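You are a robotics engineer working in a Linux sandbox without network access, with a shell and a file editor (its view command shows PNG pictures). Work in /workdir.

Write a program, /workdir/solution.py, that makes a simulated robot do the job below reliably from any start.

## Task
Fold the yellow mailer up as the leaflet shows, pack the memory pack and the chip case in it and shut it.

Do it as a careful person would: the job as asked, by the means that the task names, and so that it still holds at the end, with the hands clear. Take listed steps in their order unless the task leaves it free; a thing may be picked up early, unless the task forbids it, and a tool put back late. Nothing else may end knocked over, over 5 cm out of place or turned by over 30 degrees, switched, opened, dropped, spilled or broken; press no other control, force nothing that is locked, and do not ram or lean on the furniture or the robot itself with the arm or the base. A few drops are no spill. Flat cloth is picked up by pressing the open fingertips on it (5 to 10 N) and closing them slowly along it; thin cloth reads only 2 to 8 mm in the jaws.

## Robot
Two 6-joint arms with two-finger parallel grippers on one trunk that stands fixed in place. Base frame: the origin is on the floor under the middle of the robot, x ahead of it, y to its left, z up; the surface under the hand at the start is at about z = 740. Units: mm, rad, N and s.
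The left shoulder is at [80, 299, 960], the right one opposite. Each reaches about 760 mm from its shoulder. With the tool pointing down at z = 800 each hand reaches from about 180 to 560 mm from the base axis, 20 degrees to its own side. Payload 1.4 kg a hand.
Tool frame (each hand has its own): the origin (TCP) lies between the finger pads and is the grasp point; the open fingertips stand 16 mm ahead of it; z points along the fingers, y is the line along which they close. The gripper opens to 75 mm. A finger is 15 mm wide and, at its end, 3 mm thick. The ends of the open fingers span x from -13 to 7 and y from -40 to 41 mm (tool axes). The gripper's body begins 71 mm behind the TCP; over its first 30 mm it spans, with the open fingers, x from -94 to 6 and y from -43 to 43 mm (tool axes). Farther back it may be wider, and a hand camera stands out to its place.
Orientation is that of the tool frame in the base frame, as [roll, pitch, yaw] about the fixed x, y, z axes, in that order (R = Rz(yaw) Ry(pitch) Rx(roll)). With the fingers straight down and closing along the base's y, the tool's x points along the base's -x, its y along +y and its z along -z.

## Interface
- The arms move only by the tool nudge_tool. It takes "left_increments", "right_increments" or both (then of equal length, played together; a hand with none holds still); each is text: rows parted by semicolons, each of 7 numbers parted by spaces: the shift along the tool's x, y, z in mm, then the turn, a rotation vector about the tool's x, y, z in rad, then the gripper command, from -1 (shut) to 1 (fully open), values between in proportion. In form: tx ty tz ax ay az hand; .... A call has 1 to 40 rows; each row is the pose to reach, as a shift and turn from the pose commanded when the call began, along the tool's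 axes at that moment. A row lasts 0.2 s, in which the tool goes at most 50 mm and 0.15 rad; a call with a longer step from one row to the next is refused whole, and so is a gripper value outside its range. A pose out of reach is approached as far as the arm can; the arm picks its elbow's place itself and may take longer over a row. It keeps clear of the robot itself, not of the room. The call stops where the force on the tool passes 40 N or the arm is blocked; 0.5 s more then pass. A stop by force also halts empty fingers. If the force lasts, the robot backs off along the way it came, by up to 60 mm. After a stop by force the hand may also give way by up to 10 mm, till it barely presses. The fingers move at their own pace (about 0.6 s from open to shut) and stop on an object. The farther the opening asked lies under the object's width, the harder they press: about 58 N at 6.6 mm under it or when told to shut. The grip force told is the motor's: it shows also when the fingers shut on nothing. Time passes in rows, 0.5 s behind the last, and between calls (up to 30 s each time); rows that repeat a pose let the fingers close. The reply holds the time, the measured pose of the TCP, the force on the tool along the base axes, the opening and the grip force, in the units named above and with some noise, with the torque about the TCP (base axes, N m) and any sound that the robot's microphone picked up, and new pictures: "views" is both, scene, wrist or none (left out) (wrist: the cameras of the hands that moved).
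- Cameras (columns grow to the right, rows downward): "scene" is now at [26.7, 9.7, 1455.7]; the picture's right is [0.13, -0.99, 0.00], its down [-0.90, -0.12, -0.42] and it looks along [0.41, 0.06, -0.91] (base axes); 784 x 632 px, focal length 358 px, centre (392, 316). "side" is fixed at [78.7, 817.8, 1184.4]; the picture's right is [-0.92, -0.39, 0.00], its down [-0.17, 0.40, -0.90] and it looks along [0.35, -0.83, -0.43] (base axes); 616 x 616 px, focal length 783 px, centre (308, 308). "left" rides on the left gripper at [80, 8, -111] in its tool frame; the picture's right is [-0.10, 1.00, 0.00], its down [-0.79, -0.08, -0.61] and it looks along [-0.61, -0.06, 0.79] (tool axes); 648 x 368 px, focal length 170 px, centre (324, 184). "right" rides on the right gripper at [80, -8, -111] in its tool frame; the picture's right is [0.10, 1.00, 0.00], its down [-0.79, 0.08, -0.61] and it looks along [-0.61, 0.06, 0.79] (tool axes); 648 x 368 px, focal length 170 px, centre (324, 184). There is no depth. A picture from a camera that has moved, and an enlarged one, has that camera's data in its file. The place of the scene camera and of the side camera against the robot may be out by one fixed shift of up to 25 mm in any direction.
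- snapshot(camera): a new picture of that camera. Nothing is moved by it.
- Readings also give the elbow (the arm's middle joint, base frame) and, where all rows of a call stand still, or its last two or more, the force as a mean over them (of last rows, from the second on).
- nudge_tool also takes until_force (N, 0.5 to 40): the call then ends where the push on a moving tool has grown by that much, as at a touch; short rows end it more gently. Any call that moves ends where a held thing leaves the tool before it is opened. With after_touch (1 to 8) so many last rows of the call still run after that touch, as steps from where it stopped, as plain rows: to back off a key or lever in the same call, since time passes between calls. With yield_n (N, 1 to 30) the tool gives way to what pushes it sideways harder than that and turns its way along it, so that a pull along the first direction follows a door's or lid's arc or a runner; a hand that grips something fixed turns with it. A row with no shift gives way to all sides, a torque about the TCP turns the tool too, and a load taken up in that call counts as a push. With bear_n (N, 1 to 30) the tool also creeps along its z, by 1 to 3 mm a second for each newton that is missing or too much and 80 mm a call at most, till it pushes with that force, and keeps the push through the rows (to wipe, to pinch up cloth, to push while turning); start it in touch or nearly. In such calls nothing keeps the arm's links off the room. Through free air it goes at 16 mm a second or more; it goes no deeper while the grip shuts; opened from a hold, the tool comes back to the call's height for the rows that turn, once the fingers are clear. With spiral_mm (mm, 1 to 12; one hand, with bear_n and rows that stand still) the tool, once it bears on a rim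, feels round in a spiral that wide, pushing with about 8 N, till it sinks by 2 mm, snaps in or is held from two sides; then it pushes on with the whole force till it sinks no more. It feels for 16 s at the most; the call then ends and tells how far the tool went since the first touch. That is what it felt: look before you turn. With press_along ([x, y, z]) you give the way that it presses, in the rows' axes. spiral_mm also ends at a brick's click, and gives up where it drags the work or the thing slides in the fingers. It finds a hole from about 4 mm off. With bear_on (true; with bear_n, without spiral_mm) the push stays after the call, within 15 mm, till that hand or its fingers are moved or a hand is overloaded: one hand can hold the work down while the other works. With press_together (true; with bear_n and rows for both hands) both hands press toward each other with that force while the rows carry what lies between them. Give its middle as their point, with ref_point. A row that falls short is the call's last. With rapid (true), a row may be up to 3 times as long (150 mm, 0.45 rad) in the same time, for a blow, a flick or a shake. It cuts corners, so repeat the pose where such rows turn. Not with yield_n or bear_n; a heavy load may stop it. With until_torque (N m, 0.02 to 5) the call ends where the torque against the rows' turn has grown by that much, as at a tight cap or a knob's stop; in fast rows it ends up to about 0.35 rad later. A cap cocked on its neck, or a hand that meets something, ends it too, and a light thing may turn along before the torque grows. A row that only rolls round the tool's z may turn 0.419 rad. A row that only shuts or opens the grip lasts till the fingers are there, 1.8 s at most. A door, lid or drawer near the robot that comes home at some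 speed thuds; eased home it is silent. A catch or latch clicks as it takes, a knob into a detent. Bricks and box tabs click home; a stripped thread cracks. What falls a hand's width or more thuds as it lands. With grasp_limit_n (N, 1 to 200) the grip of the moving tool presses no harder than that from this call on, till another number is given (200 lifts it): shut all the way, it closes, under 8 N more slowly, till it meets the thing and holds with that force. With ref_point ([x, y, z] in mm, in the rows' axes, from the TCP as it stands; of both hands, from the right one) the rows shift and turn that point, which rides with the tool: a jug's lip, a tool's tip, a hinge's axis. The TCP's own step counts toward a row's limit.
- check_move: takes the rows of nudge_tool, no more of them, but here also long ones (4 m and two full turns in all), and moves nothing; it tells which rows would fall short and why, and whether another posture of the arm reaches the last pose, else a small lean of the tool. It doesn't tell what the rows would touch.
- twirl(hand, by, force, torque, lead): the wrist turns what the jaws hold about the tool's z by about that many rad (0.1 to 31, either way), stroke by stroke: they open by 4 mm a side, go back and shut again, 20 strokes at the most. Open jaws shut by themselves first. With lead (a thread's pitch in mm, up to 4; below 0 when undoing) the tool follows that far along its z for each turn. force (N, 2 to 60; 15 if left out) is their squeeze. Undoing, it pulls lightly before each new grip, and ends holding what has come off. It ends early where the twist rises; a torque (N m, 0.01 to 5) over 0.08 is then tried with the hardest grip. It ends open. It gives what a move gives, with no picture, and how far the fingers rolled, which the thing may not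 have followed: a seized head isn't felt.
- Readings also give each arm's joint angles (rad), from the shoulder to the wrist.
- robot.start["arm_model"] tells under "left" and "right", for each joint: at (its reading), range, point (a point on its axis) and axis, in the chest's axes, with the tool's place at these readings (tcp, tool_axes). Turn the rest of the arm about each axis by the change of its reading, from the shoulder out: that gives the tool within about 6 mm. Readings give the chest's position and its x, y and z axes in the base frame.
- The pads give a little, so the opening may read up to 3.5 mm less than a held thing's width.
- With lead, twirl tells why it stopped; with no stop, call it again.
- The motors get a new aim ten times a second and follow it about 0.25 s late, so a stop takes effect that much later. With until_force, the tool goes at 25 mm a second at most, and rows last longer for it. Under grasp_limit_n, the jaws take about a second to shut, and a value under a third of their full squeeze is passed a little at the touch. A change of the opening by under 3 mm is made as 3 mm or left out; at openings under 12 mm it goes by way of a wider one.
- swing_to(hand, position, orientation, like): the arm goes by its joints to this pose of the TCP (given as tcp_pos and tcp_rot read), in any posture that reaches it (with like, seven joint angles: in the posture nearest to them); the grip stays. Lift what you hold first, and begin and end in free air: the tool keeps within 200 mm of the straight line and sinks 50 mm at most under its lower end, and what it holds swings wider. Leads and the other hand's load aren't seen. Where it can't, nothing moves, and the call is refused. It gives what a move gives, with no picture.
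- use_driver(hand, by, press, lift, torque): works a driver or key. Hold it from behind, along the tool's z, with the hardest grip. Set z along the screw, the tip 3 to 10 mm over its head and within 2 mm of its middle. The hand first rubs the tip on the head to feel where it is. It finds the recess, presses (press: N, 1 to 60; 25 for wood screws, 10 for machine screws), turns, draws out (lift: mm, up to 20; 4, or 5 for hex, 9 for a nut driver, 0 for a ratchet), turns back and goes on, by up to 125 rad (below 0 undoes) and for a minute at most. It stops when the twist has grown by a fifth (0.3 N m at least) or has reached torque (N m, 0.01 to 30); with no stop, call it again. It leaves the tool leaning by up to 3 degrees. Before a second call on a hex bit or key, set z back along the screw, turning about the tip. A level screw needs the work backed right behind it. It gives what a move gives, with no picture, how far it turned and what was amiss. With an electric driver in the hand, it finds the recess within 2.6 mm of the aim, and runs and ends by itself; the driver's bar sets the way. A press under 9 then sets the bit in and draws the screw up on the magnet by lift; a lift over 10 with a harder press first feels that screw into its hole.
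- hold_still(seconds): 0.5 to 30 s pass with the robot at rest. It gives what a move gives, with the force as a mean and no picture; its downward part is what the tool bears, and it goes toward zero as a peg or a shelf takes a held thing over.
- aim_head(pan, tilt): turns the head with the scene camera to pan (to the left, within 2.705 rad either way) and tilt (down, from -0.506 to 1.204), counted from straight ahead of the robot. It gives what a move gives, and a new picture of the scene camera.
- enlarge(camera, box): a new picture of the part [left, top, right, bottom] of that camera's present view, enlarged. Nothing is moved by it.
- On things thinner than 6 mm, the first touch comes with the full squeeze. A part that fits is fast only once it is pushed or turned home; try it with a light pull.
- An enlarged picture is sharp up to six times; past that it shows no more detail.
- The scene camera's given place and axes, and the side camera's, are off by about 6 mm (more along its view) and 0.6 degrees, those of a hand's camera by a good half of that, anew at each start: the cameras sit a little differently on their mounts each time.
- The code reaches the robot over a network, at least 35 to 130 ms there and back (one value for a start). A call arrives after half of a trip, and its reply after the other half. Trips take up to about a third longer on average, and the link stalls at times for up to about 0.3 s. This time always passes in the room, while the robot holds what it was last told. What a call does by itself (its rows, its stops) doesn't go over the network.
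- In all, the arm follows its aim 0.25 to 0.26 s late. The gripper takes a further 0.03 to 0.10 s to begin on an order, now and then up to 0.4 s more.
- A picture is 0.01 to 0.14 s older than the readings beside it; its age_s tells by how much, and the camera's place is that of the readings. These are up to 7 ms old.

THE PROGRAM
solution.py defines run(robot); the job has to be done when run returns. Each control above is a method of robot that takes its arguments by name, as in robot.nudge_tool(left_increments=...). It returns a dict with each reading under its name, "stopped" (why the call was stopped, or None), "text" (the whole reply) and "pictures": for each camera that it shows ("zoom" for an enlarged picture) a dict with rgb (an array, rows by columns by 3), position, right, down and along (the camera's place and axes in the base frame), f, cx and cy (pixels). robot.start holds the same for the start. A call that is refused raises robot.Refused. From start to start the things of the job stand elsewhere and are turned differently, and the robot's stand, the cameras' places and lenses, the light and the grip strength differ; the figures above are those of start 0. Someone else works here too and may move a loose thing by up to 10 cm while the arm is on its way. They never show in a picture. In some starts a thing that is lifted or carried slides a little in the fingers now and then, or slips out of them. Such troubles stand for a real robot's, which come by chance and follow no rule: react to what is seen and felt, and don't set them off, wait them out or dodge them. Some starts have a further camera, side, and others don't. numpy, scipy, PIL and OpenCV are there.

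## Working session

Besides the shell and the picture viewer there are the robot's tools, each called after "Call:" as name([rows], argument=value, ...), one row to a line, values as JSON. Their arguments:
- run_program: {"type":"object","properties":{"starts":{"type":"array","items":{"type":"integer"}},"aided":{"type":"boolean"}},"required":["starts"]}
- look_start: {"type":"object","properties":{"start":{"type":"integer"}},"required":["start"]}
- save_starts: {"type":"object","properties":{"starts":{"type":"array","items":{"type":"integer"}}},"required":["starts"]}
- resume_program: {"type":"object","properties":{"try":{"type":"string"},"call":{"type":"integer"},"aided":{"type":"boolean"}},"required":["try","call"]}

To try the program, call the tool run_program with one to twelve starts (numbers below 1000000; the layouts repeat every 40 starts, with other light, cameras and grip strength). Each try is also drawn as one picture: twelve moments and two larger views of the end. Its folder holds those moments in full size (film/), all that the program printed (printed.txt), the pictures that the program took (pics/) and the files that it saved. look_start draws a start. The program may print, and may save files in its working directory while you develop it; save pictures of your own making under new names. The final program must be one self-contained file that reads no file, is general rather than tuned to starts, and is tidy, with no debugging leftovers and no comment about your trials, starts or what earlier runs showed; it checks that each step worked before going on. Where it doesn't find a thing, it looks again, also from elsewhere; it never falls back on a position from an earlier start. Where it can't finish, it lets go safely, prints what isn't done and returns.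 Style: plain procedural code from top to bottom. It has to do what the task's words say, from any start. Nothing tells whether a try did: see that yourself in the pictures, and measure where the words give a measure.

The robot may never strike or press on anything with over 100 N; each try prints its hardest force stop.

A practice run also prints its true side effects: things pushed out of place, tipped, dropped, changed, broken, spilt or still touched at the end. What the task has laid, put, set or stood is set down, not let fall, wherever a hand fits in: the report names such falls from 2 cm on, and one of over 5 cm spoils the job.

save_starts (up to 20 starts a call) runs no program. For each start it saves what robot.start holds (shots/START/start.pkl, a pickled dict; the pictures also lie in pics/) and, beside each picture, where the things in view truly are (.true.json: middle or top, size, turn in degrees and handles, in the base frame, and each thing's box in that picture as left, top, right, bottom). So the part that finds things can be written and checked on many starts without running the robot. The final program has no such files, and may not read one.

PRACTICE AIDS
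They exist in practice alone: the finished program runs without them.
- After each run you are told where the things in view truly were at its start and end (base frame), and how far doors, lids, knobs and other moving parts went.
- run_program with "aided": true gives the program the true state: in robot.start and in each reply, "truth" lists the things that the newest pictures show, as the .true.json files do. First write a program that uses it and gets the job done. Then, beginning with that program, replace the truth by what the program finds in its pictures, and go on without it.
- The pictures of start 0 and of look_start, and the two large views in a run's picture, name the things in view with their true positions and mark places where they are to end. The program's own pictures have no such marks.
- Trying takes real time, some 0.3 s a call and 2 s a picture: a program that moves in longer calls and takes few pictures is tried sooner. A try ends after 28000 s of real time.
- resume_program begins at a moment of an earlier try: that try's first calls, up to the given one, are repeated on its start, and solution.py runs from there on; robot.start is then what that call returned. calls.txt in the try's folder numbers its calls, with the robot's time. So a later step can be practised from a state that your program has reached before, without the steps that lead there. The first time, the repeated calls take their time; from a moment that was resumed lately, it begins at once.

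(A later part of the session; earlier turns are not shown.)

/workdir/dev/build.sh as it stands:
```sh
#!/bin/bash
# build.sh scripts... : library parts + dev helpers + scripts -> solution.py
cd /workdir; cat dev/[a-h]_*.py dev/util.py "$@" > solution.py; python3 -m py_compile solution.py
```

```bash
cd /workdir; cat src/f_steps.py
```

```text
# ---------------------------------------------------------------- moving the mailer

FAR_LIMIT = 625    # the leaflet stands behind this
FLAP_SPOTS = [(u, 0, 1.4) for u in (-185, -150, 150, 185)]
BLANK_SPOTS = FLAP_SPOTS + [(u, v, 1.4) for u, v in both_halves(
    [(55, -80), (120, 0), (50, 0), (55, 81), (50, 135), (50, 185), (35, 235)])]


def ease(hand, T):
    """How far (rad) the arm stays from its limits at this pose; below zero where it cannot get there."""
    arm = arms[hand]
    q = joints_for(arm, T)
    if q is None or (T @ arm["mount"])[0, 3] < 200:    # nearer, the camera would meet the robot's base plate
        return -1
    return min(*(q - arm["range"][:, 0]), *(arm["range"][:, 1] - q), q[2] - 0.3)


def drag_pose(hand, point):
    """A hand with shut fingers on this point, leaning the more toward its shoulder the farther out that is."""
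    way = np.array([80, -300 * SIDE[hand], point[2]]) - point
    lean = np.interp(np.linalg.norm(way), [310, 400, 520], [0, 10, 28])
    toward = np.degrees(np.arctan2(way[1], way[0])) + 25 * SIDE[hand]
    return pose(point, leaning(lean, toward, -SIDE[hand] * np.interp(point[0], [250, 380], [100, 170])))


def drag_spots(goal, spots):
    """The spots for the left and the right hand from which the blank is best dragged to this goal, or None."""
    tracks = np.array([carry(blend(world["box"], goal, t), spots) for t in (0, 0.5, 1)])
    usable = {hand: [i for i in range(len(spots)) if tracks[:, i, 0].min() > world["near limit"]
                     and all(ease(hand, drag_pose(hand, point)) > 0.35 for point in tracks[::2, i])] for hand in HANDS}
    pairs = []
    for i in usable["left"]:
        for j in usable["right"]:
            xs, apart = tracks[:, [i, j], 0], tracks[:, i, 1] - tracks[:, j, 1]
            room = np.min(apart - np.interp(xs, [250, 380], [150, 88]).sum(1))
            if room > 0:
                pairs.append((min(room, 80) - 0.4 * np.abs(xs - 400).max(), i, j))
    return dict(zip(HANDS, (spots[i] for i in max(pairs)[1:]))) if pairs else None


def drag(target, spots):
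    """Press the blank with a finger of each hand and slide it toward a pose, as far as one stroke goes."""
    start = world["box"]
    for share in (1, 0.7, 0.5, 0.35, 0.2):
        goal = blend(start, target, share)
        if share < 1:
            goal[0, 3] -= max(0, carry(goal, BLANK_POINTS)[:, 0].max() - FAR_LIMIT)
        chosen = drag_spots(goal, spots) if close(start, goal, 170, 46) else None
        if chosen:
            break
    else:
        raise Trouble("the mailer lies out of reach")
    ways, press = {}, np.r_[-12 * UP, 0, 0, 0]
    for hand, spot in chosen.items():
        track = [carry(blend(start, goal, t), spot) for t in (0, 0.1, 0.55, 1)]
        ways[hand] = [Stance(drag_pose(hand, track[0]), press, 0)]
        for a, b in zip(track, track[1:]):
            ways[hand].append(Stance(drag_pose(hand, b), press + np.r_[7 * (b - a) / (np.linalg.norm(b - a) + 0.1), 0, 0, 0], 0))
    swing({hand: moved(hand, ways[hand][0], (0, 0, 70))[0] for hand in HANDS})
    move({hand: moved(hand, ways[hand][0], (0, 0, 14)) for hand in HANDS})
    move({hand: moved(hand, ways[hand][0], (0, 0, 0)) + ways[hand][:1] for hand in HANDS}, 30)
    move({hand: ways[hand][1:] for hand in HANDS}, 50)
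    follow({hand: ways[hand][-1:] * 2 for hand in HANDS})
    relax(*HANDS)
    move({hand: moved(hand, aim(hand), (0, 0, 0), (0, 0, 70)) for hand in HANDS})
    rest(*HANDS)


def front_pinch(hand, jaws, force=0):
    angle = world["folds"]["front"]
    axes = spin(np.radians(90 - angle) * U) @ leaning(40, 0, 0)
    return stance(hand, 30 * U + FRONT_CREASE + 44 * ray(-V, angle), axes, -force * UP, jaws)


def hold_front(hand):
    """Take the mailer by its front wall, slide it to where it is folded and hold it down there."""
    above = front_pinch(hand, 36).pose @ pose([0, 0, -42])
    approach(hand, Stance(above, NO_PUSH, 36), (115, 0, 40), (0, 0, 0))
    settle(hand)
    go(hand, [front_pinch(hand, 36)], 60)
    grip(hand, 0)
    if arms[hand]["gap"] < 0.5:
        raise Trouble("the front wall was missed")
    world["box"] = WORK
    follow({hand: [front_pinch(hand, 0, 0.5)]})
    drop_trim(hand)


def let_go_front(hand):
    go(hand, [aim(hand)], 60)
    grip(hand, 26)
    go(hand, [Stance(aim(hand).pose @ pose([0, 0, -42]), NO_PUSH, 26)])
    leave(hand, (115, 0, 40))


def bring_back():
    """Put the mailer back where it is folded."""
    hand = max(HANDS, key=lambda hand: ease(hand, front_pinch(hand, 0).pose))
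    hold_front(hand)
    let_go_front(hand)


# ---------------------------------------------------------------- front and back wall

def pin(hand, point, axes, force, *shifts):
    """Hold the card down on the table with shut fingers."""
    down = stance(hand, point, axes, -force * UP)
    approach(hand, down, *shifts, (0, 0, 9))
    go(hand, moved(hand, down, (0, 0, 0)) + [down], 30)


def pin_flap(hand):
    pin(hand, [140, -12, 1.4], leaning(28, 0, -90), 18, (20, 0, 70))


def lift_floor():
    """With the back wall pinned, tip the floor up by a finger pad pressed against the front edge."""
    def pinning(*push):
        return stance("left", [-6, 94, 1.4], leaning(28, 45, -36), push)

    def pad(point, push):
        return stance("right", point + 24 * U - 1.4 * UP, leaning(5, -90, 0), push, jaws=60, finger=1)

    def edge(angle, inward, upward):
        push = -inward * (ray(-V, angle + min(4, angle / 3.75)) + 0.04 * U) + upward * ray(-V, angle + 90)
        return pad(BACK_CREASE + 161.8 * ray(-V, angle), push)

    down = dict(left=pinning(0, 0, -16), right=pad(-117 * V, -3 * UP))
    swing({hand: moved(hand, down[hand], (0, 0, 60))[0] for hand in HANDS})
    move({hand: moved(hand, down[hand], (0, 0, 9)) for hand in HANDS})
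    move({hand: moved(hand, down[hand], (0, 0, 0)) + [down[hand]] for hand in HANDS}, 30)
    move(dict(left=[pinning(0, -4, -16)], right=[edge(0, 10, -3)]), 30)
    go("right", [edge(0, 10, 0), edge(5, 10, 0.8), edge(10, 10, 1.6), edge(15, 10, 2.2), edge(25, 10, 2.2),
                 edge(35, 9, 2), edge(45, 8, 1.8)], 70)
    back = [edge(35, 5, 1), edge(25, 2, 0), edge(22, 0, 0)]
    move(dict(left=[down["left"]], right=back + moved("right", back[-1], (0, -15, 0))), 70)


def start_walls():
    """Break the creases of the front and the back wall, and set the mailer down square to the robot."""
    def pinch(floor, wall, along=38, push=(0, 0, 0), lever=(0, 0, 0), jaws=0):
        point = 45 * U + BACK_CREASE + 103 * ray(-V, floor) + along * ray(-V, wall)
        return stance("right", point, leaning(90 - wall, -90, 0), push, jaws, lever=lever)

    lift_floor()
    go("right", moved("right", pinch(16, 38, jaws=OPEN), (0, -25, 35), (0, -25, -5), (0, 0, 0)))
    grip("right", 0)
    if arms["right"]["gap"] < 0.5:
        raise Trouble("the front wall was missed")
    go("right", [pinch(floor, wall, push=2.1 * ray(-V, floor + 90))
                 for floor, wall in ((30, 40), (45, 46), (60, 54), (76, 68), (88, 80))], 60)
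    wait(2)
    go("right", [pinch(76, 72, push=2.1 * ray(-V, 166)), pinch(62, 64, push=2.1 * ray(-V, 152)), pinch(52, 60)], 60)
    go("left", moved("left", aim("left"), (0, 0, 0), (15, 0, 25), (110, 10, 110)))
    go("right", [pinch(floor, wall, push=-2.9 * UP, lever=-103 * ray(-V, floor) - 38 * ray(-V, wall))
                 for floor, wall in ((40, 62), (28, 66), (16, 74), (8, 80), (1, 90))], 60)
    rest("left")
    start, way = world["box"], []
    for share in (0.25, 0.5, 0.75, 1):
        world["box"] = blend(start, WORK, share)
        way.append(pinch(1, 90))
    go("right", way + [pinch(0, 90, push=-UP), pinch(0, 75), pinch(0, 58, push=-UP)], 80)
    grip("right", 40)
    go("right", [pinch(0, 58, along=80, jaws=40)])
    leave("right", (120, 0, 30))


def overfold_back(hand):
    """Lift the lid by the tuck flap's edge and push the back wall far past upright, so that it springs back to it."""
    def behind(angle, u, along, off, lean=45, toward=12, force=0):
        point = u * U + BACK_CREASE + along * ray(V, angle) + off * ray(V, angle - 90)
        return stance(hand, point, leaning(lean, toward, -90), force * ray(V, angle + 90))

    now = max(42, world["folds"]["back"] + 2)
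    approach(hand, behind(now, 150, 172, 32, 62, -15), (30, -70, 30), (0, 0, 0))
    go(hand, [behind(now, 58, 172, 32, 62, -15)], 80)
    push = [(55, 58, 172, 20, 62, -15, 1), (70, 56, 168, 15, 60, -10, 1.1), (85, 52, 152, 9, 54, 3, 1.2),
            (100, 44, 125, 7, 48, 10, 1.5), (115, 40, 76, 6, 42, 12, 2.2), (128, 34, 43, 5, 32, 12, 3.6)]
    go(hand, [behind(*step) for step in push if step[0] > now], 60)
    go(hand, [behind(138, 30, 44, 4.5, 24, force=6), behind(150, 30, 45, 4.5, 22, force=16)], 40)
    wait(5)
    go(hand, [behind(138, 30, 48, 5, 24, force=3), behind(125, 36, 60, 7, 35), behind(112, 40, 85, 8), behind(100, 40, 105, 8),
              behind(84, 50, 112, 10, toward=0), behind(84, 160, 112, 10, toward=-5)], 60)
    leave(hand, (50, -100, 20))


def front_wall_stance(hand, angle, u, force=0):
    point = u * U + FRONT_CREASE + np.interp(angle, [120, 150], [48, 52]) * ray(-V, angle) + 4.5 * ray(-V, angle - 90)
    return stance(hand, point, leaning(20, -10, 0), force * ray(-V, angle + 90))


def overfold_front(hand):
    """Push the front wall far past upright, so that it springs back to upright."""
    now = world["folds"]["front"]
    approach(hand, front_wall_stance(hand, now - 16, 22), (130, 0, 90), (0, 0, 60), (0, 0, 0))
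    push = [(55, 0), (75, 1), (90, 2), (105, 3), (120, 3.5), (135, 4), (150, 16)]
    go(hand, [front_wall_stance(hand, angle, 22, force) for angle, force in push if angle > now], 60)
    wait(4)
    go(hand, [front_wall_stance(hand, angle, 22, force) for angle, force in ((135, 2), (120, 0), (100, 0), (80, 0), (68, 0))], 60)
    leave(hand, (0, 0, 50), (150, 0, 70))


def raise_walls():
    pin_flap("left")
    if world["folds"]["back"] < 74:
        overfold_back("right")
    if world["folds"]["front"] < 74:
        overfold_front("right")
    leave("left", (20, 0, 70))


def square_walls(hand):
    """Push the front and the back wall fully upright, where the friction of their creases keeps them."""
    def behind(angle, force=0):
        point = 76 * U + BACK_CREASE + 32 * ray(V, angle) + 6 * ray(V, angle - 90)
        return stance(hand, point, leaning(58, 8, -90), force * ray(V, angle + 90))

    pin_flap(OTHER[hand])
    approach(hand, behind(48), (100, -50, 60), (55, 0, 10), (0, 0, 0))
    go(hand, [behind(60), behind(75, 0.7), behind(90, 1.2), behind(95, 1.5), behind(95, 1.5)], 60)
    go(hand, [behind(75)] + moved(hand, behind(70), (60, 0, 10), (70, -90, 70)))
    go(hand, moved(hand, front_wall_stance(hand, 48, 55), (0, 0, 45), (0, 0, 0)))
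    go(hand, [front_wall_stance(hand, angle, 55, force)
              for angle, force in ((60, 0), (75, 0.4), (90, 0.9), (95, 1.2), (95, 1.2), (70, 0))], 60)
    leave(hand, (0, 0, 45), (130, 20, 60))
    leave(OTHER[hand], (20, 0, 70))


# ---------------------------------------------------------------- ears

def ear_stance(hand, wall, angle, height, axes, force, off):
    """A finger behind an ear of the front or back wall that is folded by this angle."""
    way, rise = dict(front=-V, back=V)[wall], min(80, world["folds"][wall])
    c, s = np.cos(np.radians(angle)), np.sin(np.radians(angle))
    along, normal = c * U + s * ray(way, rise + 90), c * ray(way, rise + 90) - s * U
    point = 87.5 * U + 51.5 * way + height * ray(way, rise) + 34 * along - off * normal
    return stance(hand, point, axes, force * normal)


def fold_front_ear(hand):
    def ear(angle, force=0, off=6):
        toward = np.interp(angle, [0, 60, 120], [-28, -12, 0])
        return ear_stance(hand, "front", angle, 18, leaning(46, toward, toward / 2), force, off)

    before = ear(min(0, world["folds"][hand + " front ear"]), off=18)
    approach(hand, before, (30, 0, 70), (0, 0, 15))
    go(hand, moved(hand, before, (0, 0, 5)) + [ear(angle, 1.1) for angle in (*range(0, 151, 15), 160)], 60)
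    wait(3)
    go(hand, [ear(angle) for angle in (140, 120, 100, 82)], 80)
    leave(hand, (50, 0, 20), (90, 0, 70))


def fold_back_ear(hand):
    """The first stroke comes from behind the ear, the second from the front of the wall."""
    def first(angle, force=0, off=6):
        return ear_stance(hand, "back", angle, 22, leaning(55, np.interp(angle, [30, 100], [0, -20]), -95), force, off)

    def second(angle, force=0, off=6):
        axes = leaning(np.interp(angle, [110, 160], [46, 38]), np.interp(angle, [110, 160], [-32, -50]), -18)
        return ear_stance(hand, "back", angle, 22, axes, force, off)

    approach(hand, first(min(0, world["folds"][hand + " back ear"]), off=26), (70, -60, 60), (45, 0, 10), (0, 0, 0))
    go(hand, [first(angle, 1.1) for angle in range(0, 106, 15)], 60)
    go(hand, [first(80), first(50)] + moved(hand, first(50), (45, -10, 10))
       + moved(hand, second(40, off=12), (45, -10, 10), (0, 0, 0)))
    go(hand, [second(angle, 1) for angle in (*range(60, 151, 15), 160)], 60)
    wait(3)
    go(hand, [second(angle) for angle in (140, 120, 100, 82)], 80)
    leave(hand, (50, 0, 20), (90, -20, 70))


def fold_ears(hand):
    pin_flap(OTHER[hand])
    if world["folds"][hand + " front ear"] < 78:
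        fold_front_ear(hand)
    if world["folds"][hand + " back ear"] < 78:
        fold_back_ear(hand)
    leave(OTHER[hand], (20, 0, 70))


# ---------------------------------------------------------------- side walls

def lift_flaps():
    """Squeeze the ends of the two side flaps toward each other and take them up, so that they stay off the table."""
    def edge(hand, angle, inward, upward):
        push = -inward * ray(U, angle + min(4, angle / 3.75)) + upward * ray(U, angle + 90)
        point = SIDE_CREASE + 125 * ray(U, angle) - 1.4 * UP
        return stance(hand, point, leaning(8 + angle / 5, 0, -90), push, jaws=50, finger=-1)

    down = {hand: stance(hand, [225, 0, -1.4], leaning(8, 0, -90), -3 * UP, jaws=50, finger=-1) for hand in HANDS}
    swing({hand: moved(hand, down[hand], (0, 0, 60))[0] for hand in HANDS})
    move({hand: moved(hand, down[hand], (0, 0, 10)) for hand in HANDS})
    move({hand: moved(hand, down[hand], (0, 0, 0)) + [down[hand], edge(hand, 0, 6, -3)] for hand in HANDS}, 30)
    steps = [(0, 6, 0), (5, 6, 0.4), (10, 6, 0.8), (15, 6, 1.2), (25, 5.5, 1.5), (38, 4.5, 1.5)]
    move({hand: [edge(hand, *step) for step in steps] for hand in HANDS}, 70)
    move({hand: [edge(hand, 28, 3, 0.5), edge(hand, 18, 1, 0)]
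          + moved(hand, edge(hand, 15, 0, 0), (0, 0, 0), (20, 0, 0), (30, 0, 50)) for hand in HANDS}, 70)
    rest(*HANDS)


def roll_wall(hand):
    """Raise a side flap, roll its inner wall over the ears and stroke it down till its tab is in the slot."""
    def under(angle, force=0):
        point = SIDE_CREASE + 108 * ray(U, angle) + 5 * ray(U, angle - 90) - 12 * V
        axes = leaning(np.interp(angle, [10, 90], [52, 38]), np.interp(angle, [10, 90], [-5, -36]), -100)
        return stance(hand, point, axes, force * ray(U, angle + 90))

    def over(angle, along, force, jaws, down=0):
        off = np.interp(angle, [90, 130, 240], [8, 5, 4])
        point = np.array([87.5, -14, 59]) + along * ray(U, angle) + off * ray(U, angle - 90)
        axes = leaning(np.interp(angle, [90, 170], [38, 32]), np.interp(angle, [90, 135, 180], [-40, -70, -88]),
                       np.interp(angle, [90, 200], [-100, -90]))
        return stance(hand, point, axes, force * ray(U, angle + 90) - down * UP, jaws, finger=1)

    def astride(height, jaws, *push):
        return stance(hand, [87.4, -5, height], leaning(31, -90, -90), push or (0, 0, 0), jaws)

    pin(OTHER[hand], [36, -13, 1.4], leaning(29, -44, -53), 13, (170, -30, 130), (30, -15, 110), (10, -5, 60))
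    approach(hand, under(6), (55, 0, 50), (35, 0, 6))
    go(hand, [under(8)] + [under(angle, 1.5) for angle in (20, 35, 50, 65, 80)], 60)
    follow({hand: [over(100, 42, 1.5, 0), over(120, 42, 2.6, 14), over(140, 40, 3.2, 32), over(160, 37, 4, 52),
                   over(180, 33, 4.5, 56), over(200, 31, 4.5, 52, 1), over(220, 32, 4, 44, 2)]})
    drop_trim(hand)
    go(hand, [astride(18, 40)], 50)
    grip(hand, 10)
    go(hand, [astride(5, 10, 2, 0, -4)], 20)
    go(hand, [astride(7, 10)], 40)
    grip(hand, 35)
    leave(hand, (0, -10, 75), (120, -10, 90))
    leave(OTHER[hand], (5, 0, 30), (15, -10, 80), (200, -30, 130))


def press_wall(hand):
    """Press a rolled side wall down by its top till it clicks."""
    def top(force):
        return stance(hand, [84.5, -10, 61], leaning(0, 0, -8), -force * UP)

    approach(hand, top(0), (90, 0, 50), (0, 0, 25), (0, 0, 8))
    settle(hand)
    go(hand, [top(0), top(22), top(22)], 30)
    leave(hand, (0, 0, 20), (120, 0, 60))


# ---------------------------------------------------------------- packing
# An item's frame has its origin under its middle and x along its length, toward the hand's camera.

ITEMS = {
    "memory pack": dict(hand="left", size=(120, 36, 16), lean=15, along=5, place=(0, 7, 1.4), turn=180, tilt=16),
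    "chip case": dict(hand="right", size=(72, 48, 17), lean=30, along=10, place=(0, 6, 17.4), turn=-90, tilt=0)}


def grasp_on(item, lean):
    """The pose of the fingertips in the frame of an item that they hold."""
    return pose([item["along"], 0, 3 + 0.08 * abs(lean)], leaning(lean, 0, 0))


def raised(T, height, jaws):
    return Stance(pose(height * UP) @ T, NO_PUSH, jaws)


def best_grasp(item, where, leans):
    """The item's frame and the grasp on it that suit the arm best; None if there are none."""
    options = [(where @ twist([0, 0, 0, 0, 0, flip]), grasp_on(item, lean), abs(lean))
               for flip in (0, np.pi) for lean in leans]
    scores = [min(0.5, *(ease(item["hand"], pose(height * UP) @ frame @ grasp) for height in (0, 85))) - lean / 1000
              for frame, grasp, lean in options]
    return options[np.argmax(scores)][:2] if max(scores) > 0.1 else None


def pick_up(name, where, leans):
    """Take an item by its sides and lift it a little; gives the grasp."""
    item = ITEMS[name]
    hand = item["hand"]
    for _ in range(4):
        choice = best_grasp(item, where, leans)
        if choice is None:
            raise Trouble("the %s lies out of reach" % name)
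        frame, grasp = choice
        swing({hand: raised(frame @ grasp, 70, OPEN)})
        go(hand, [raised(frame @ grasp, 35, OPEN)])
        last, where = where, find_item(name, hand)
        if np.linalg.norm(where[:3, 3] - last[:3, 3]) < 15:
            break
        go(hand, [raised(frame @ grasp, 70, OPEN)])
    else:
        raise Trouble("the %s does not lie still" % name)
    T = nearest_turn(where, frame) @ grasp
    go(hand, [raised(T, 20, OPEN)])
    settle(hand)
    go(hand, [raised(T, 0, OPEN)], 40)
    grip(hand, 0, force=30)
    go(hand, [raised(T, 18, 0)], 60)
    check_hold(name)
    return grasp


def nearest_turn(where, like):
    """Of an item's two frames, the one that is turned most like another."""
    return where if where[:3, 0] @ like[:3, 0] > 0 else where @ twist([0, 0, 0, 0, 0, np.pi])


def check_hold(name):
    item = ITEMS[name]
    if abs(arms[item["hand"]]["gap"] - item["size"][1] + 1.5) > 5:
        raise Trouble("the %s is not in the hand" % name)


def set_down(name, T):
    hand = ITEMS[name]["hand"]
    settle(hand)
    go(hand, [raised(T, 0, 0), Stance(T, np.r_[-1.5 * UP, 0, 0, 0], 0)], 20)
    go(hand, [raised(T, 0, 0)])
    grip(hand, ITEMS[name]["size"][1] + 8)


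def in_the_way(name, where):
    """Whether an item lies where the blank will pass or the hands will work."""
    length, width, _ = ITEMS[name]["size"]
    corners = carry(where, [(x * length / 2, y * width / 2, 0) for x in (-1, 0, 1) for y in (-1, 1)])
    swept = np.vstack([carry(blend(world["box"], ASKEW, t), BLANK_POINTS) for t in np.linspace(0, 1, 6)])
    nearest = np.linalg.norm(corners[:, None, :2] - swept[:, :2], axis=2).min()
    return np.abs(corners[:, 1]).min() < 265 or (world["folds"]["back"] < 20 and nearest < 12)


def park(name, where):
    """Put an item where it is out of the way and easy to take."""
    hand = ITEMS[name]["hand"]
    for y in (370, 410, 450, 480):
        spot = flat_pose(410, -y * SIDE[hand], 180, height=0)
        if not in_the_way(name, spot):
            break
    grasp = pick_up(name, where, (0, 15, -15, 30, -30))
    go(hand, [raised(spot @ grasp, 18, 0), raised(spot @ grasp, 7, 0)])
    check_hold(name)
    set_down(name, spot @ grasp)
    leave(hand, (0, 0, 70))


def pack(name):
    """Put an item in its place in the mailer; the hand leans forward to clear the lid."""
    item = ITEMS[name]
    hand = item["hand"]
    where = find_item(name)
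    if best_grasp(item, where, [item["lean"]]) is None:
        park(name, where)
        where = find_item(name)
    grasp = pick_up(name, where, [item["lean"]])
    tilt = np.radians(item["tilt"])
    place = pose(item["place"] + item["size"][1] / 2 * np.sin(tilt) * UP,
                 spin(tilt * U) @ spin(np.radians(item["turn"]) * UP))
    end = Stance(world["box"] @ place @ grasp, NO_PUSH, 0)
    rim = 66 - item["place"][2]
    go(hand, moved(hand, aim(hand), (0, 0, 30)))
    swing({hand: moved(hand, end, (190, -20, rim))[0]})
    go(hand, moved(hand, end, (0, -20, rim)))
    check_hold(name)
    settle(hand)
    go(hand, moved(hand, end, (0, -16, rim - 28), (0, -3, 7)), 80)
    set_down(name, end.pose)
    leave(hand, (0, -3, 12), (0, -16, 45), (0, -20, 70), (220, -40, 100))


# ---------------------------------------------------------------- wings, tuck flap and lid

LID_CREASE = np.array([0, 51.5, 59.1])


def fold_wing(hand):
    def wing(angle, force=0, off=4):
        toward = np.interp(angle, [0, 90, 150], [0, -3, -22])
        point = np.array([79.2, 52, 112]) + 40 * bearing(-angle) - off * bearing(-angle - 90)
        return stance(hand, point, leaning(50, toward, toward), force * bearing(-angle - 90))

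    hold_front(OTHER[hand])
    go(OTHER[hand], [front_pinch(OTHER[hand], 0, 6)], 40)
    approach(hand, wing(0, off=14), (100, -30, 10), (45, 0, 5), (0, 0, 0))
    go(hand, [wing(0)] + [wing(angle, 2.5) for angle in (*range(15, 136, 15), 152)], 60)
    wait(4)
    go(hand, [wing(angle) for angle in (135, 115, 95, 80)], 80)
    leave(hand, (80, 0, 10))
    let_go_front(OTHER[hand])


def fold_tuck(hand):
    """Pinch the tuck flap and bend it forward."""
    def pinch(lid, angle, along=33, force=0, jaws=0):
        point = LID_CREASE + 99.8 * ray(-V, 90 - lid) + along * ray(-V, 90 - angle) + 25 * U
        return stance(hand, point, spin(np.radians(angle) * U) @ leaning(22, 0, 0), force * (0.1 * V - 0.9 * UP), jaws)

    lid = world["folds"]["back"] + world["folds"]["lid"] - 90
    now = lid + world["folds"]["tuck"]
    approach(hand, pinch(lid, now, 80, jaws=60), (110, -20, -10))
    go(hand, moved(hand, pinch(lid, now, 70, jaws=60), (20, 0, 0)) + [pinch(lid, now, jaws=60)])
    settle(hand)
    grip(hand, 0)
    if arms[hand]["gap"] < 0.5:
        raise Trouble("the tuck flap was missed")
    go(hand, [pinch(8, angle, force=5) for angle in (max(now, 10), 25, 45, 65, 80) if angle >= now], 60)
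    wait(3)
    go(hand, [pinch(8, 66, force=3), pinch(8, 50)], 60)
    grip(hand, 40)
    go(hand, [pinch(8, 50, 75, jaws=40)])
    leave(hand, (130, -10, 0))


def shut_lid(hand):
    """With open jaws astride the tuck crease, bend the flap in, bring the lid down and press it home."""
    def astride(lid, tuck, along, forward, down, jaws=None, tilt=0):
        ridge = LID_CREASE + 99.8 * ray(-V, 90 - lid) + 1.4 / np.cos(np.radians(tuck / 2)) * ray(-V, 180 - lid - tuck / 2)
        slope, bend = np.radians([lid - tilt, lid - tilt + tuck])
        jaws = jaws or along * np.cos(bend) * (np.tan(bend) - np.tan(slope))
        point = ridge + along * ray(-V, 90 - lid - tuck) + 15 * U + jaws / 2 * ray(V, tilt) + 1.5 * ray(-V, 90 - tilt)
        return stance(hand, point, spin(np.radians(tilt) * U) @ leaning(22, 0, 0), forward * V - down * UP, jaws)

    def on_lid(lid, force, tilt=0):
        point = LID_CREASE + 70 * ray(-V, 90 - lid) + 1.4 * ray(V, lid) + 15 * U - 21 * ray(V, tilt) + 1.5 * ray(-V, 90 - tilt)
        return stance(hand, point, spin(np.radians(tilt) * U) @ leaning(22, 0, 0), -force * ray(V, lid), 42)

    approach(hand, astride(5, 42, 33, 0, 0, 38), (130, -10, 10), (30, -10, 25), (0, 0, 10))
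    follow({hand: [astride(6, 50, 33, 0.3, 1, 38), astride(9, 65, 33, 1, 3, 38), astride(12, 85, 33, 2, 4.5, 38),
                   astride(14, 102, 33, 2.3, 5, 38), astride(16, 117, 33, 1.5, 4.5), astride(16, 117, 33, 1.5, 4.5)]})
    wait(4)
    drop_trim(hand)
    follow({hand: [astride(lid, 116, 29, 0, down, tilt=lid - 30)
                   for lid, down in ((31, 5), (40, 4.5), (49, 4), (57, 4), (64, 4), (69, 4))]})
    go(hand, [on_lid(69, 2.5, 25), on_lid(70, 2.5, 10), on_lid(80, 4)], 50)
    drop_trim(hand)
    go(hand, [on_lid(90, 8)], 40)
    wait(6)
    leave(hand, (20, 0, 50), (150, 0, 80))
```

```bash
cd /workdir; cat src/g_run.py t/hook.py t/build.sh; ls runs | tail -12; ls t dev
```

```text
# ---------------------------------------------------------------- the job

def withdraw():
    """Let go of whatever the hands hold or touch and bring them back to rest."""
    relax(*HANDS)
    for hand, arm in arms.items():
        go(hand, [aim(hand)])
        if arm["gap"] > 0.5:
            grip(hand, min(OPEN, arm["gap"] + 25))
    for hand in sorted(HANDS, key=lambda hand: -tip(hand)[2, 3]):
        here = aim(hand)
        height = here.pose[2, 3] - TABLE_Z
        if abs(here.pose[1, 3]) < 400 or height < 120:
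            clear = here._replace(pose=here.pose @ pose([0, 0, -60]))
            for way in ([clear] + moved(hand, clear, (0, 0, max(0, 70 - height)), (130, 0, max(0, 70 - height))), [clear]):
                try:
                    go(hand, way, 80)
                    break
                except Trouble:
                    relax(hand)
        rest(hand)


def attempt(what, step, done, tries=3):
    """Do a step and look at the outcome, till it is done."""
    world["doing"] = what
    for _ in range(tries):
        if done():
            return
        try:
            if world["folds"]["front"] > 35 and not close(world["box"], WORK, 10, 3):
                bring_back()
                look()
            step()
        except Trouble as trouble:
            print("While trying to %s: %s." % (what, trouble))
            withdraw()
        look()
    if not done():
        raise Trouble("it did not work in %d tries" % tries)


def folded(least, *names):
    return lambda: all(world["folds"][name] >= least for name in names)


def flap_end_height(hand):
    return carry(panel_poses(world["folds"])[hand + " inner"], [213 * SIDE[hand], 0, 0])[2]


def get_ready():
    """Find the blank, calibrate the arms on it and bring it to where it is first folded."""
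    world["doing"] = "find the mailer and calibrate the arms"
    rest(*HANDS)
    find_blank()
    sight_from(VIEWS[:4])
    centre_world()
    # Pressing is safe where the blank shows that there is table.
    world["near limit"] = np.clip(carry(world["box"], BLANK_POINTS)[:, 0].min() + 55, 240, 325)
    for name in ITEMS:
        attempt("put the %s aside" % name, lambda: park(name, find_item(name)),
                lambda: not in_the_way(name, find_item(name)))
    attempt("slide the mailer to the middle", lambda: drag(ASKEW, BLANK_SPOTS),
            lambda: close(world["box"], ASKEW, 10, 4), tries=9)
    sight_from(VIEWS[4:] + VIEWS[:2])
    touch_blank()
    look()


def fold_tray():
    attempt("lift the front and the back wall", start_walls, folded(25, "front", "back"))
    attempt("raise the front and the back wall", raise_walls, folded(72, "front", "back"))
    for hand in ("right", "left"):
        attempt("fold in the %s ears" % hand, lambda: fold_ears(hand),
                folded(76, hand + " front ear", hand + " back ear"))
    square_walls("left")
    look()
    attempt("lift the side flaps", lift_flaps, lambda: min(map(flap_end_height, HANDS)) > 12)
    for hand in HANDS:
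        attempt("roll the %s side wall" % hand, lambda: roll_wall(hand), folded(80, hand + " outer"))
        press_wall(hand)
        look()


def fill_and_shut():
    for name in ITEMS:
        attempt("pack the %s" % name, lambda: pack(name), lambda: is_packed(name))
    for hand in ("right", "left"):
        attempt("fold the %s wing" % hand, lambda: fold_wing(hand), folded(78, hand + " wing"))
    attempt("fold the tuck flap", lambda: fold_tuck("right"), folded(28, "tuck"))
    attempt("shut the lid", lambda: shut_lid("right"), folded(84, "lid"), tries=1)


def run(robot):
    set_up_arms(robot)
    try:
        get_ready()
        fold_tray()
        fill_and_shut()
    except (Trouble, robot.Refused) as trouble:
        print("Not done: could not %s, nor what comes after it: %s." % (world["doing"], trouble))
        withdraw()
        return
    print("The mailer is folded, packed and shut.")


# ================= dev only =================
import pickle,sys,os,time,traceback
np.set_printoptions(precision=1,suppress=True,linewidth=220)
TN={'front':'front wall','back':'back wall','lid':'lid','tuck':'tuck flap'}
for _h in HANDS: TN.update({_h+' front ear':_h+' front ear',_h+' back ear':_h+' back ear',_h+' wing':_h+' lid wing',_h+' outer':_h+' outer wall',_h+' top':_h+' wall top',_h+' inner':_h+' inner wall'})
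CFG=dict(truth=True,peek=True,resume=None,script=None)
class Spy:
    def __init__(s,r,n=0): s.r=r;s.n=n;s.start=r.start;s.Refused=r.Refused;s.last=None;s.truth={};s.clock=0;s.log=open('log.txt','w')
    def __getattr__(s,k):
        f=getattr(s.r,k)
        def g(**kw):
            o=f(**kw);s.n+=1;s.last=o;s.clock=o.get('clock',s.clock)
            for t in o.get('truth',[]): s.truth[t['name'].replace('yellow mailer','').strip()]=t
            if 'pictures' in o and o['pictures'] and 'truth' in o: world.setdefault('true folds',dict.fromkeys(PANELS,0)).update({n:s.truth[t]['now'] for n,t in TN.items() if t in s.truth and any(x['name'].endswith('mailer '+t) for x in o['truth'])})
            if k in('nudge_tool','hold_still'):
                s.move=o
                ex=[l[:150] for l in o['text'].split('\n') if not l.startswith(('clock','left_','right_','left joints','right joints','chest','head'))]
                if ex: print('   call',s.n,[f.name for f in traceback.extract_stack()[-9:-2] if f.name not in('send','play','move','go','run','attempt','<lambda>','w')][-2:],ex)
            return o
        return g
def ab(n): return ''.join(w[0] for w in n.split()) if ' ' in n else n[:2]
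def fstr(f): return ' '.join('%s=%.0f'%(ab(n),v) for n,v in f.items() if abs(v)>1.5)
def true_box(T):
    P={'front wall':(0,-51.5),'back wall':(0,51.5),'left outer wall':(-90.8,0),'right outer wall':(90.8,0)}
    a=[P[n] for n in P if n in T]+[(0,0)];b=[T[n]['pivot'][:2] for n in P if n in T]+[T['']['centre'][:2]];y=T['']['yaw']
    for h in HANDS:
        if h+' inner wall' in T and abs(T[h+' outer wall']['now'] if h+' outer wall' in T else T[h+' inner wall']['pivot'][2]-741)<3: a.append((156.5*SIDE[h],0));b.append(T[h+' inner wall']['pivot'][:2])
    f=least_squares(lambda x:np.r_[(carry(flat_pose(*x),np.c_[a,np.zeros(len(a))])[:,:2]-b).ravel(),(x[2]-y)*1.],[*b[-1],y])
    return flat_pose(*f.x)
_print=print
def print(*a,**k):
    if 'robot' in world: _print(*a,file=world['robot'].log,flush=True)
    if str(a[0]).startswith(('While','Not done','The mailer','calls')): _print(*a)
_rest=rest
def rest(*hands):
    if CFG['peek'] and world['robot'].n>100 and len(world.get('true camera',[])): snapshot('scene')
    _rest(*hands)
def t2w(): return world['camera']@inverse(world['true camera'])
def flatten(T,h=CARD/2): return flat_pose(*T[:2,3],yaw_of(T),h)
def true_state():
    T=world['robot'].truth;f=world['true folds']
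    for h in HANDS:
        t=T.get(h+' wall top')
        if t and h+' outer wall' not in T: f[h+' outer']=float(np.degrees(np.arctan2(t['pivot'][2]-741.4,SIDE[h]*carry(inverse(true_box(T)),t['pivot'])[0]-90.8)))
    return flatten(t2w()@true_box(T)),dict(f),T['']['tilt'] if '' in T else 0
def true_item(name):
    t=world['robot'].truth.get(name)
    if t is None: return None
    return t2w()@twist([*t['centre'][:2],t['centre'][2]-ITEMS[name]['size'][2]/2,0,0,np.radians(t['yaw'])])
def record(kind,pic,**k):
    R=world['robot'];pickle.dump(dict(kind=kind,pic={a:b for a,b in pic.items() if a!='rgb'},png=cv2.imencode('.png',pic['rgb'])[1],doing=world.get('doing'),truth=dict(R.truth),t2w=t2w() if 'true camera' in world else None,camera=world['camera'],**k),open('rec_%03d.pkl'%R.n,'wb'))
def save():
    R=world['robot'];w={k:v for k,v in world.items() if k!='robot'}
    pickle.dump((arms,w,R.n),open('ck_%03d.pkl'%R.n,'wb'))
def load(robot,path):
    a,w,n=pickle.load(open('/workdir/runs/'+path,'rb'));arms.update(a);world.update(w);world['robot']=Spy(robot,n)
_find_blank=find_blank
def find_blank():
    _find_blank();R=world['robot']
    if R.truth: world['true camera']=true_box(R.truth)@inverse(world['box'])@world['camera']
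    print('blank',world['box'][:2,3],'%.0f'%yaw_of(world['box']),'t2w',t2w()[:2,3] if R.truth else '')
_zoom_on=zoom_on
def zoom_on(*a):
    world['robot'].truth={};world['last zoom']=_zoom_on(*a);return world['last zoom']
_snapshot=snapshot
def snapshot(c):
    world['robot'].truth={};world['last snap']=_snapshot(c);return world['last snap']
def model_corners(folds): return np.vstack([carry(M,np.c_[PANELS[n][3],np.zeros(len(PANELS[n][3]))]) for n,M in panel_poses(folds).items()])
def ZOOM(p=(0,0,50),s=150):
    z=zoom_on(inverse(world['camera'])@world['box'],np.array(p)+s*np.vstack([np.eye(3),-np.eye(3)]),0)
    if world['robot'].truth:
        B,f,t=true_state();print('   Z%d'%world['robot'].n,(inverse(world['box'])@B)[:2,3],'%.1f'%yaw_of(inverse(world['box'])@B),'tilt',t,fstr({n:v for n,v in f.items() if abs(v-world['folds'][n])>2}))
def truth_look(*a,**k):
    R=world['robot'];prev=world['box'],dict(world['folds'])
    pts=np.vstack([model_corners(world['folds']),model_corners(world['true folds']),[(u,v,z) for u in(-140,140) for v,z in((-125,0),(80,215))]])
    z=zoom_on(inverse(world['camera'])@world['box'],pts,14)
    B,f,tilt=true_state();d=inverse(world['box'])@B
    record('look',z,prev=prev,box=B,folds=f,tilt=tilt)
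    world.update(box=B,folds=f);save()
    print('L%d %ds [%s]'%(R.n,R.clock,world.get('doing')),B[:2,3],'%.1f'%yaw_of(B),'moved',d[:2,3],'%.1f'%yaw_of(d),'tilt %d'%tilt if tilt else '',fstr(f),flush=True)
def truth_find_item(name,hand=None):
    R=world['robot'];s=-SIDE[ITEMS[name]['hand']]
    if hand: p=snapshot(hand);cam=tip(hand)@arms[hand]['mount']
    else: p=zoom_on(inverse(world['camera']),[(x,s*y,750) for x in(220,640) for y in(110,560)],0);cam=world['camera']
    T=true_item(name)
    record('item',p,name=name,hand=hand,cam=cam,where=T,box=world['box'],folds=dict(world['folds']))
    if T is None: raise Trouble('the %s is not seen'%name)
    print('  item',name,hand or '',T[:3,3],'%.0f'%yaw_of(T));return flatten(T,0)
def truth_is_packed(name):
    T=true_item(name)
    if T is None: return False
    d=inverse(world['box'])@T;t=world['robot'].truth[name];print('  packed?',name,d[:3,3],'%.0f'%yaw_of(d),'tilt',t['tilt']);return abs(d[0,3])<40 and abs(d[1,3])<30
_check_hold=check_hold
def check_hold(name):
    h=ITEMS[name]['hand'];p=snapshot(h)
    if world['robot'].truth:
        T=true_item(name);record('hold',p,name=name,hand=h,cam=tip(h)@arms[h]['mount'],tip=tip(h),mount=arms[h]['mount'],where=T,gap=arms[h]['gap'])
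        print('  hold',name,arms[h]['gap'],None if T is None else (inverse(tip(h))@T)[:3,3])
    _check_hold(name)
def report(*hs):
    for h in hs:
        a=arms[h];B=inverse(world['box']);m=world['robot'].move
        print('   ',h,'goal',(B@tip_at(a,a['goal']))[:3,3],'is',(B@tip(h))[:3,3],'F',B[:3,:3]@m[h+'_contact_force'],'gap',a['gap'])
_run=run;_set_up_arms=set_up_arms
def run(robot):
    if CFG['truth']: globals().update(look=truth_look,find_item=truth_find_item,is_packed=truth_is_packed)
    if CFG['resume']:
        load(robot,CFG['resume']);CFG['script']()
    else: _run(Spy(robot))
    print('calls',world['robot'].n,'clock',world['robot'].clock,'clicks',world['clicks'])
_play=play
def play(paths,repeats=1,**o):
    _play(paths,repeats,**o)
    if CFG.get('trace'):
        fr=[f for f in traceback.extract_stack() if f.name not in('play','move','go','follow','swing','grip','pin','approach','leave','rest','settle','w','_go')][-1]
        print('T%d %s:%d'%(world['robot'].n,fr.name,fr.lineno));report(*paths)
        if CFG['trace'] is True or fr.name in CFG['trace']:
            ZOOM(*CFG.get('zoom',((0,0,50),150)))
            if CFG.get('side') and 'side' in world['robot'].start['pictures']: world['robot'].enlarge(camera='side',box=CFG['side'])
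_go=go
def go(hand,way,speed=120):
    if CFG.get('split') and traceback.extract_stack()[-2].name in CFG['split']:
        for w in way: _go(hand,[w],speed)
    else: _go(hand,way,speed)
#!/bin/bash
# build.sh [extra files]: src parts (+ dev hook etc.) -> solution.py
cd /workdir; cat src/[a-z]_*.py "$@" > solution.py; python3 -m py_compile solution.py
085_start0
086_start7
087_start20
088_start0
088_start1
088_start17
088_start2
088_start20
088_start36
088_start5
088_start7
089_start1
dev:
__pycache__
a_base.py
b_cal.py
build.sh
c_model.py
dr.py
dry.py
e1.py
e2.py
e3.py
kin.py
lib.py
mont.py
off.py
p.sh
s1.py
s2.py
s3.py
s4.py
s5.py
util.py
vis0.py
x1.py
x2.py
x3.py
x4.py
zs.sh

t:
build.sh
dry.py
hook.py
lg.py
tr.py
watch.py
```

```bash
cd /workdir; t/build.sh t/hook.py; cat t/lg.py t/tr.py
```

```text
# compact logs: lg.py RUN [from-pattern]; shows only changed folds
import sys,re,glob
pat=sys.argv[2] if len(sys.argv)>2 else None
for d in sorted(glob.glob('/workdir/runs/%s*'%sys.argv[1]),key=lambda d:int(d.split('start')[-1])):
    if not glob.glob(d+'/log.txt'): continue
    print('==',d.split('/')[-1]);on=pat is None;last={}
    for l in open(d+'/log.txt').read().split('\n'):
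        on=on or bool(re.search(pat,l))
        m=re.match(r'(L\d+) \d+s \[(.*?)\] (.*?) moved (\[.*?\] \S+)\s*(tilt \d+)?(.*)',l)
        if m:
            f=dict(x.split('=') for x in m[6].split() if '=' in x);ch=' '.join('%s=%s'%(k,f.get(k,0)) for k in {**last,**f} if abs(float(f.get(k,0))-float(last.get(k,0)))>1.5);last={**last,**{k:f.get(k,0) for k in {**last,**f} if abs(float(f.get(k,0))-float(last.get(k,0)))>1.5}}
            w=m[2].split();l='%s %s: %s %s %s %s'%(m[1],' '.join(w[:1]+w[-3:]).replace('the ',''),re.sub(r'\.\d?','',m[3]),m[5] or '',ch,' '.join(x for x in m[6].split() if '=' not in x))
        elif 'held thing left' in l and 'click' not in l or l.startswith(('  item','calls')) or not l: continue
        elif 'click' in l: l='   click '+re.findall(r"'(\w+)'\]",l)[0]
        if on: print(re.sub(r' +',' ',l).replace('[ ','[')[:170])
# compact view of a traced log
import sys,re,glob
d=sorted(glob.glob('/workdir/runs/*_start*'))[-1] if len(sys.argv)<2 else sys.argv[1]
t=open(d+'/log.txt').read()
t=re.sub(r'\n\s+(left|right) goal',lambda m:' '+m[1][0]+' g',t);t=re.sub(r'\n\s+Z\d+',' |',t);t=t.replace(' tilt 0','');t=re.sub(r' +',' ',t).replace('[ ','[').replace(' ]',']')
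print(d);print('\n'.join(l[:230] for l in t.split('\n')))
```

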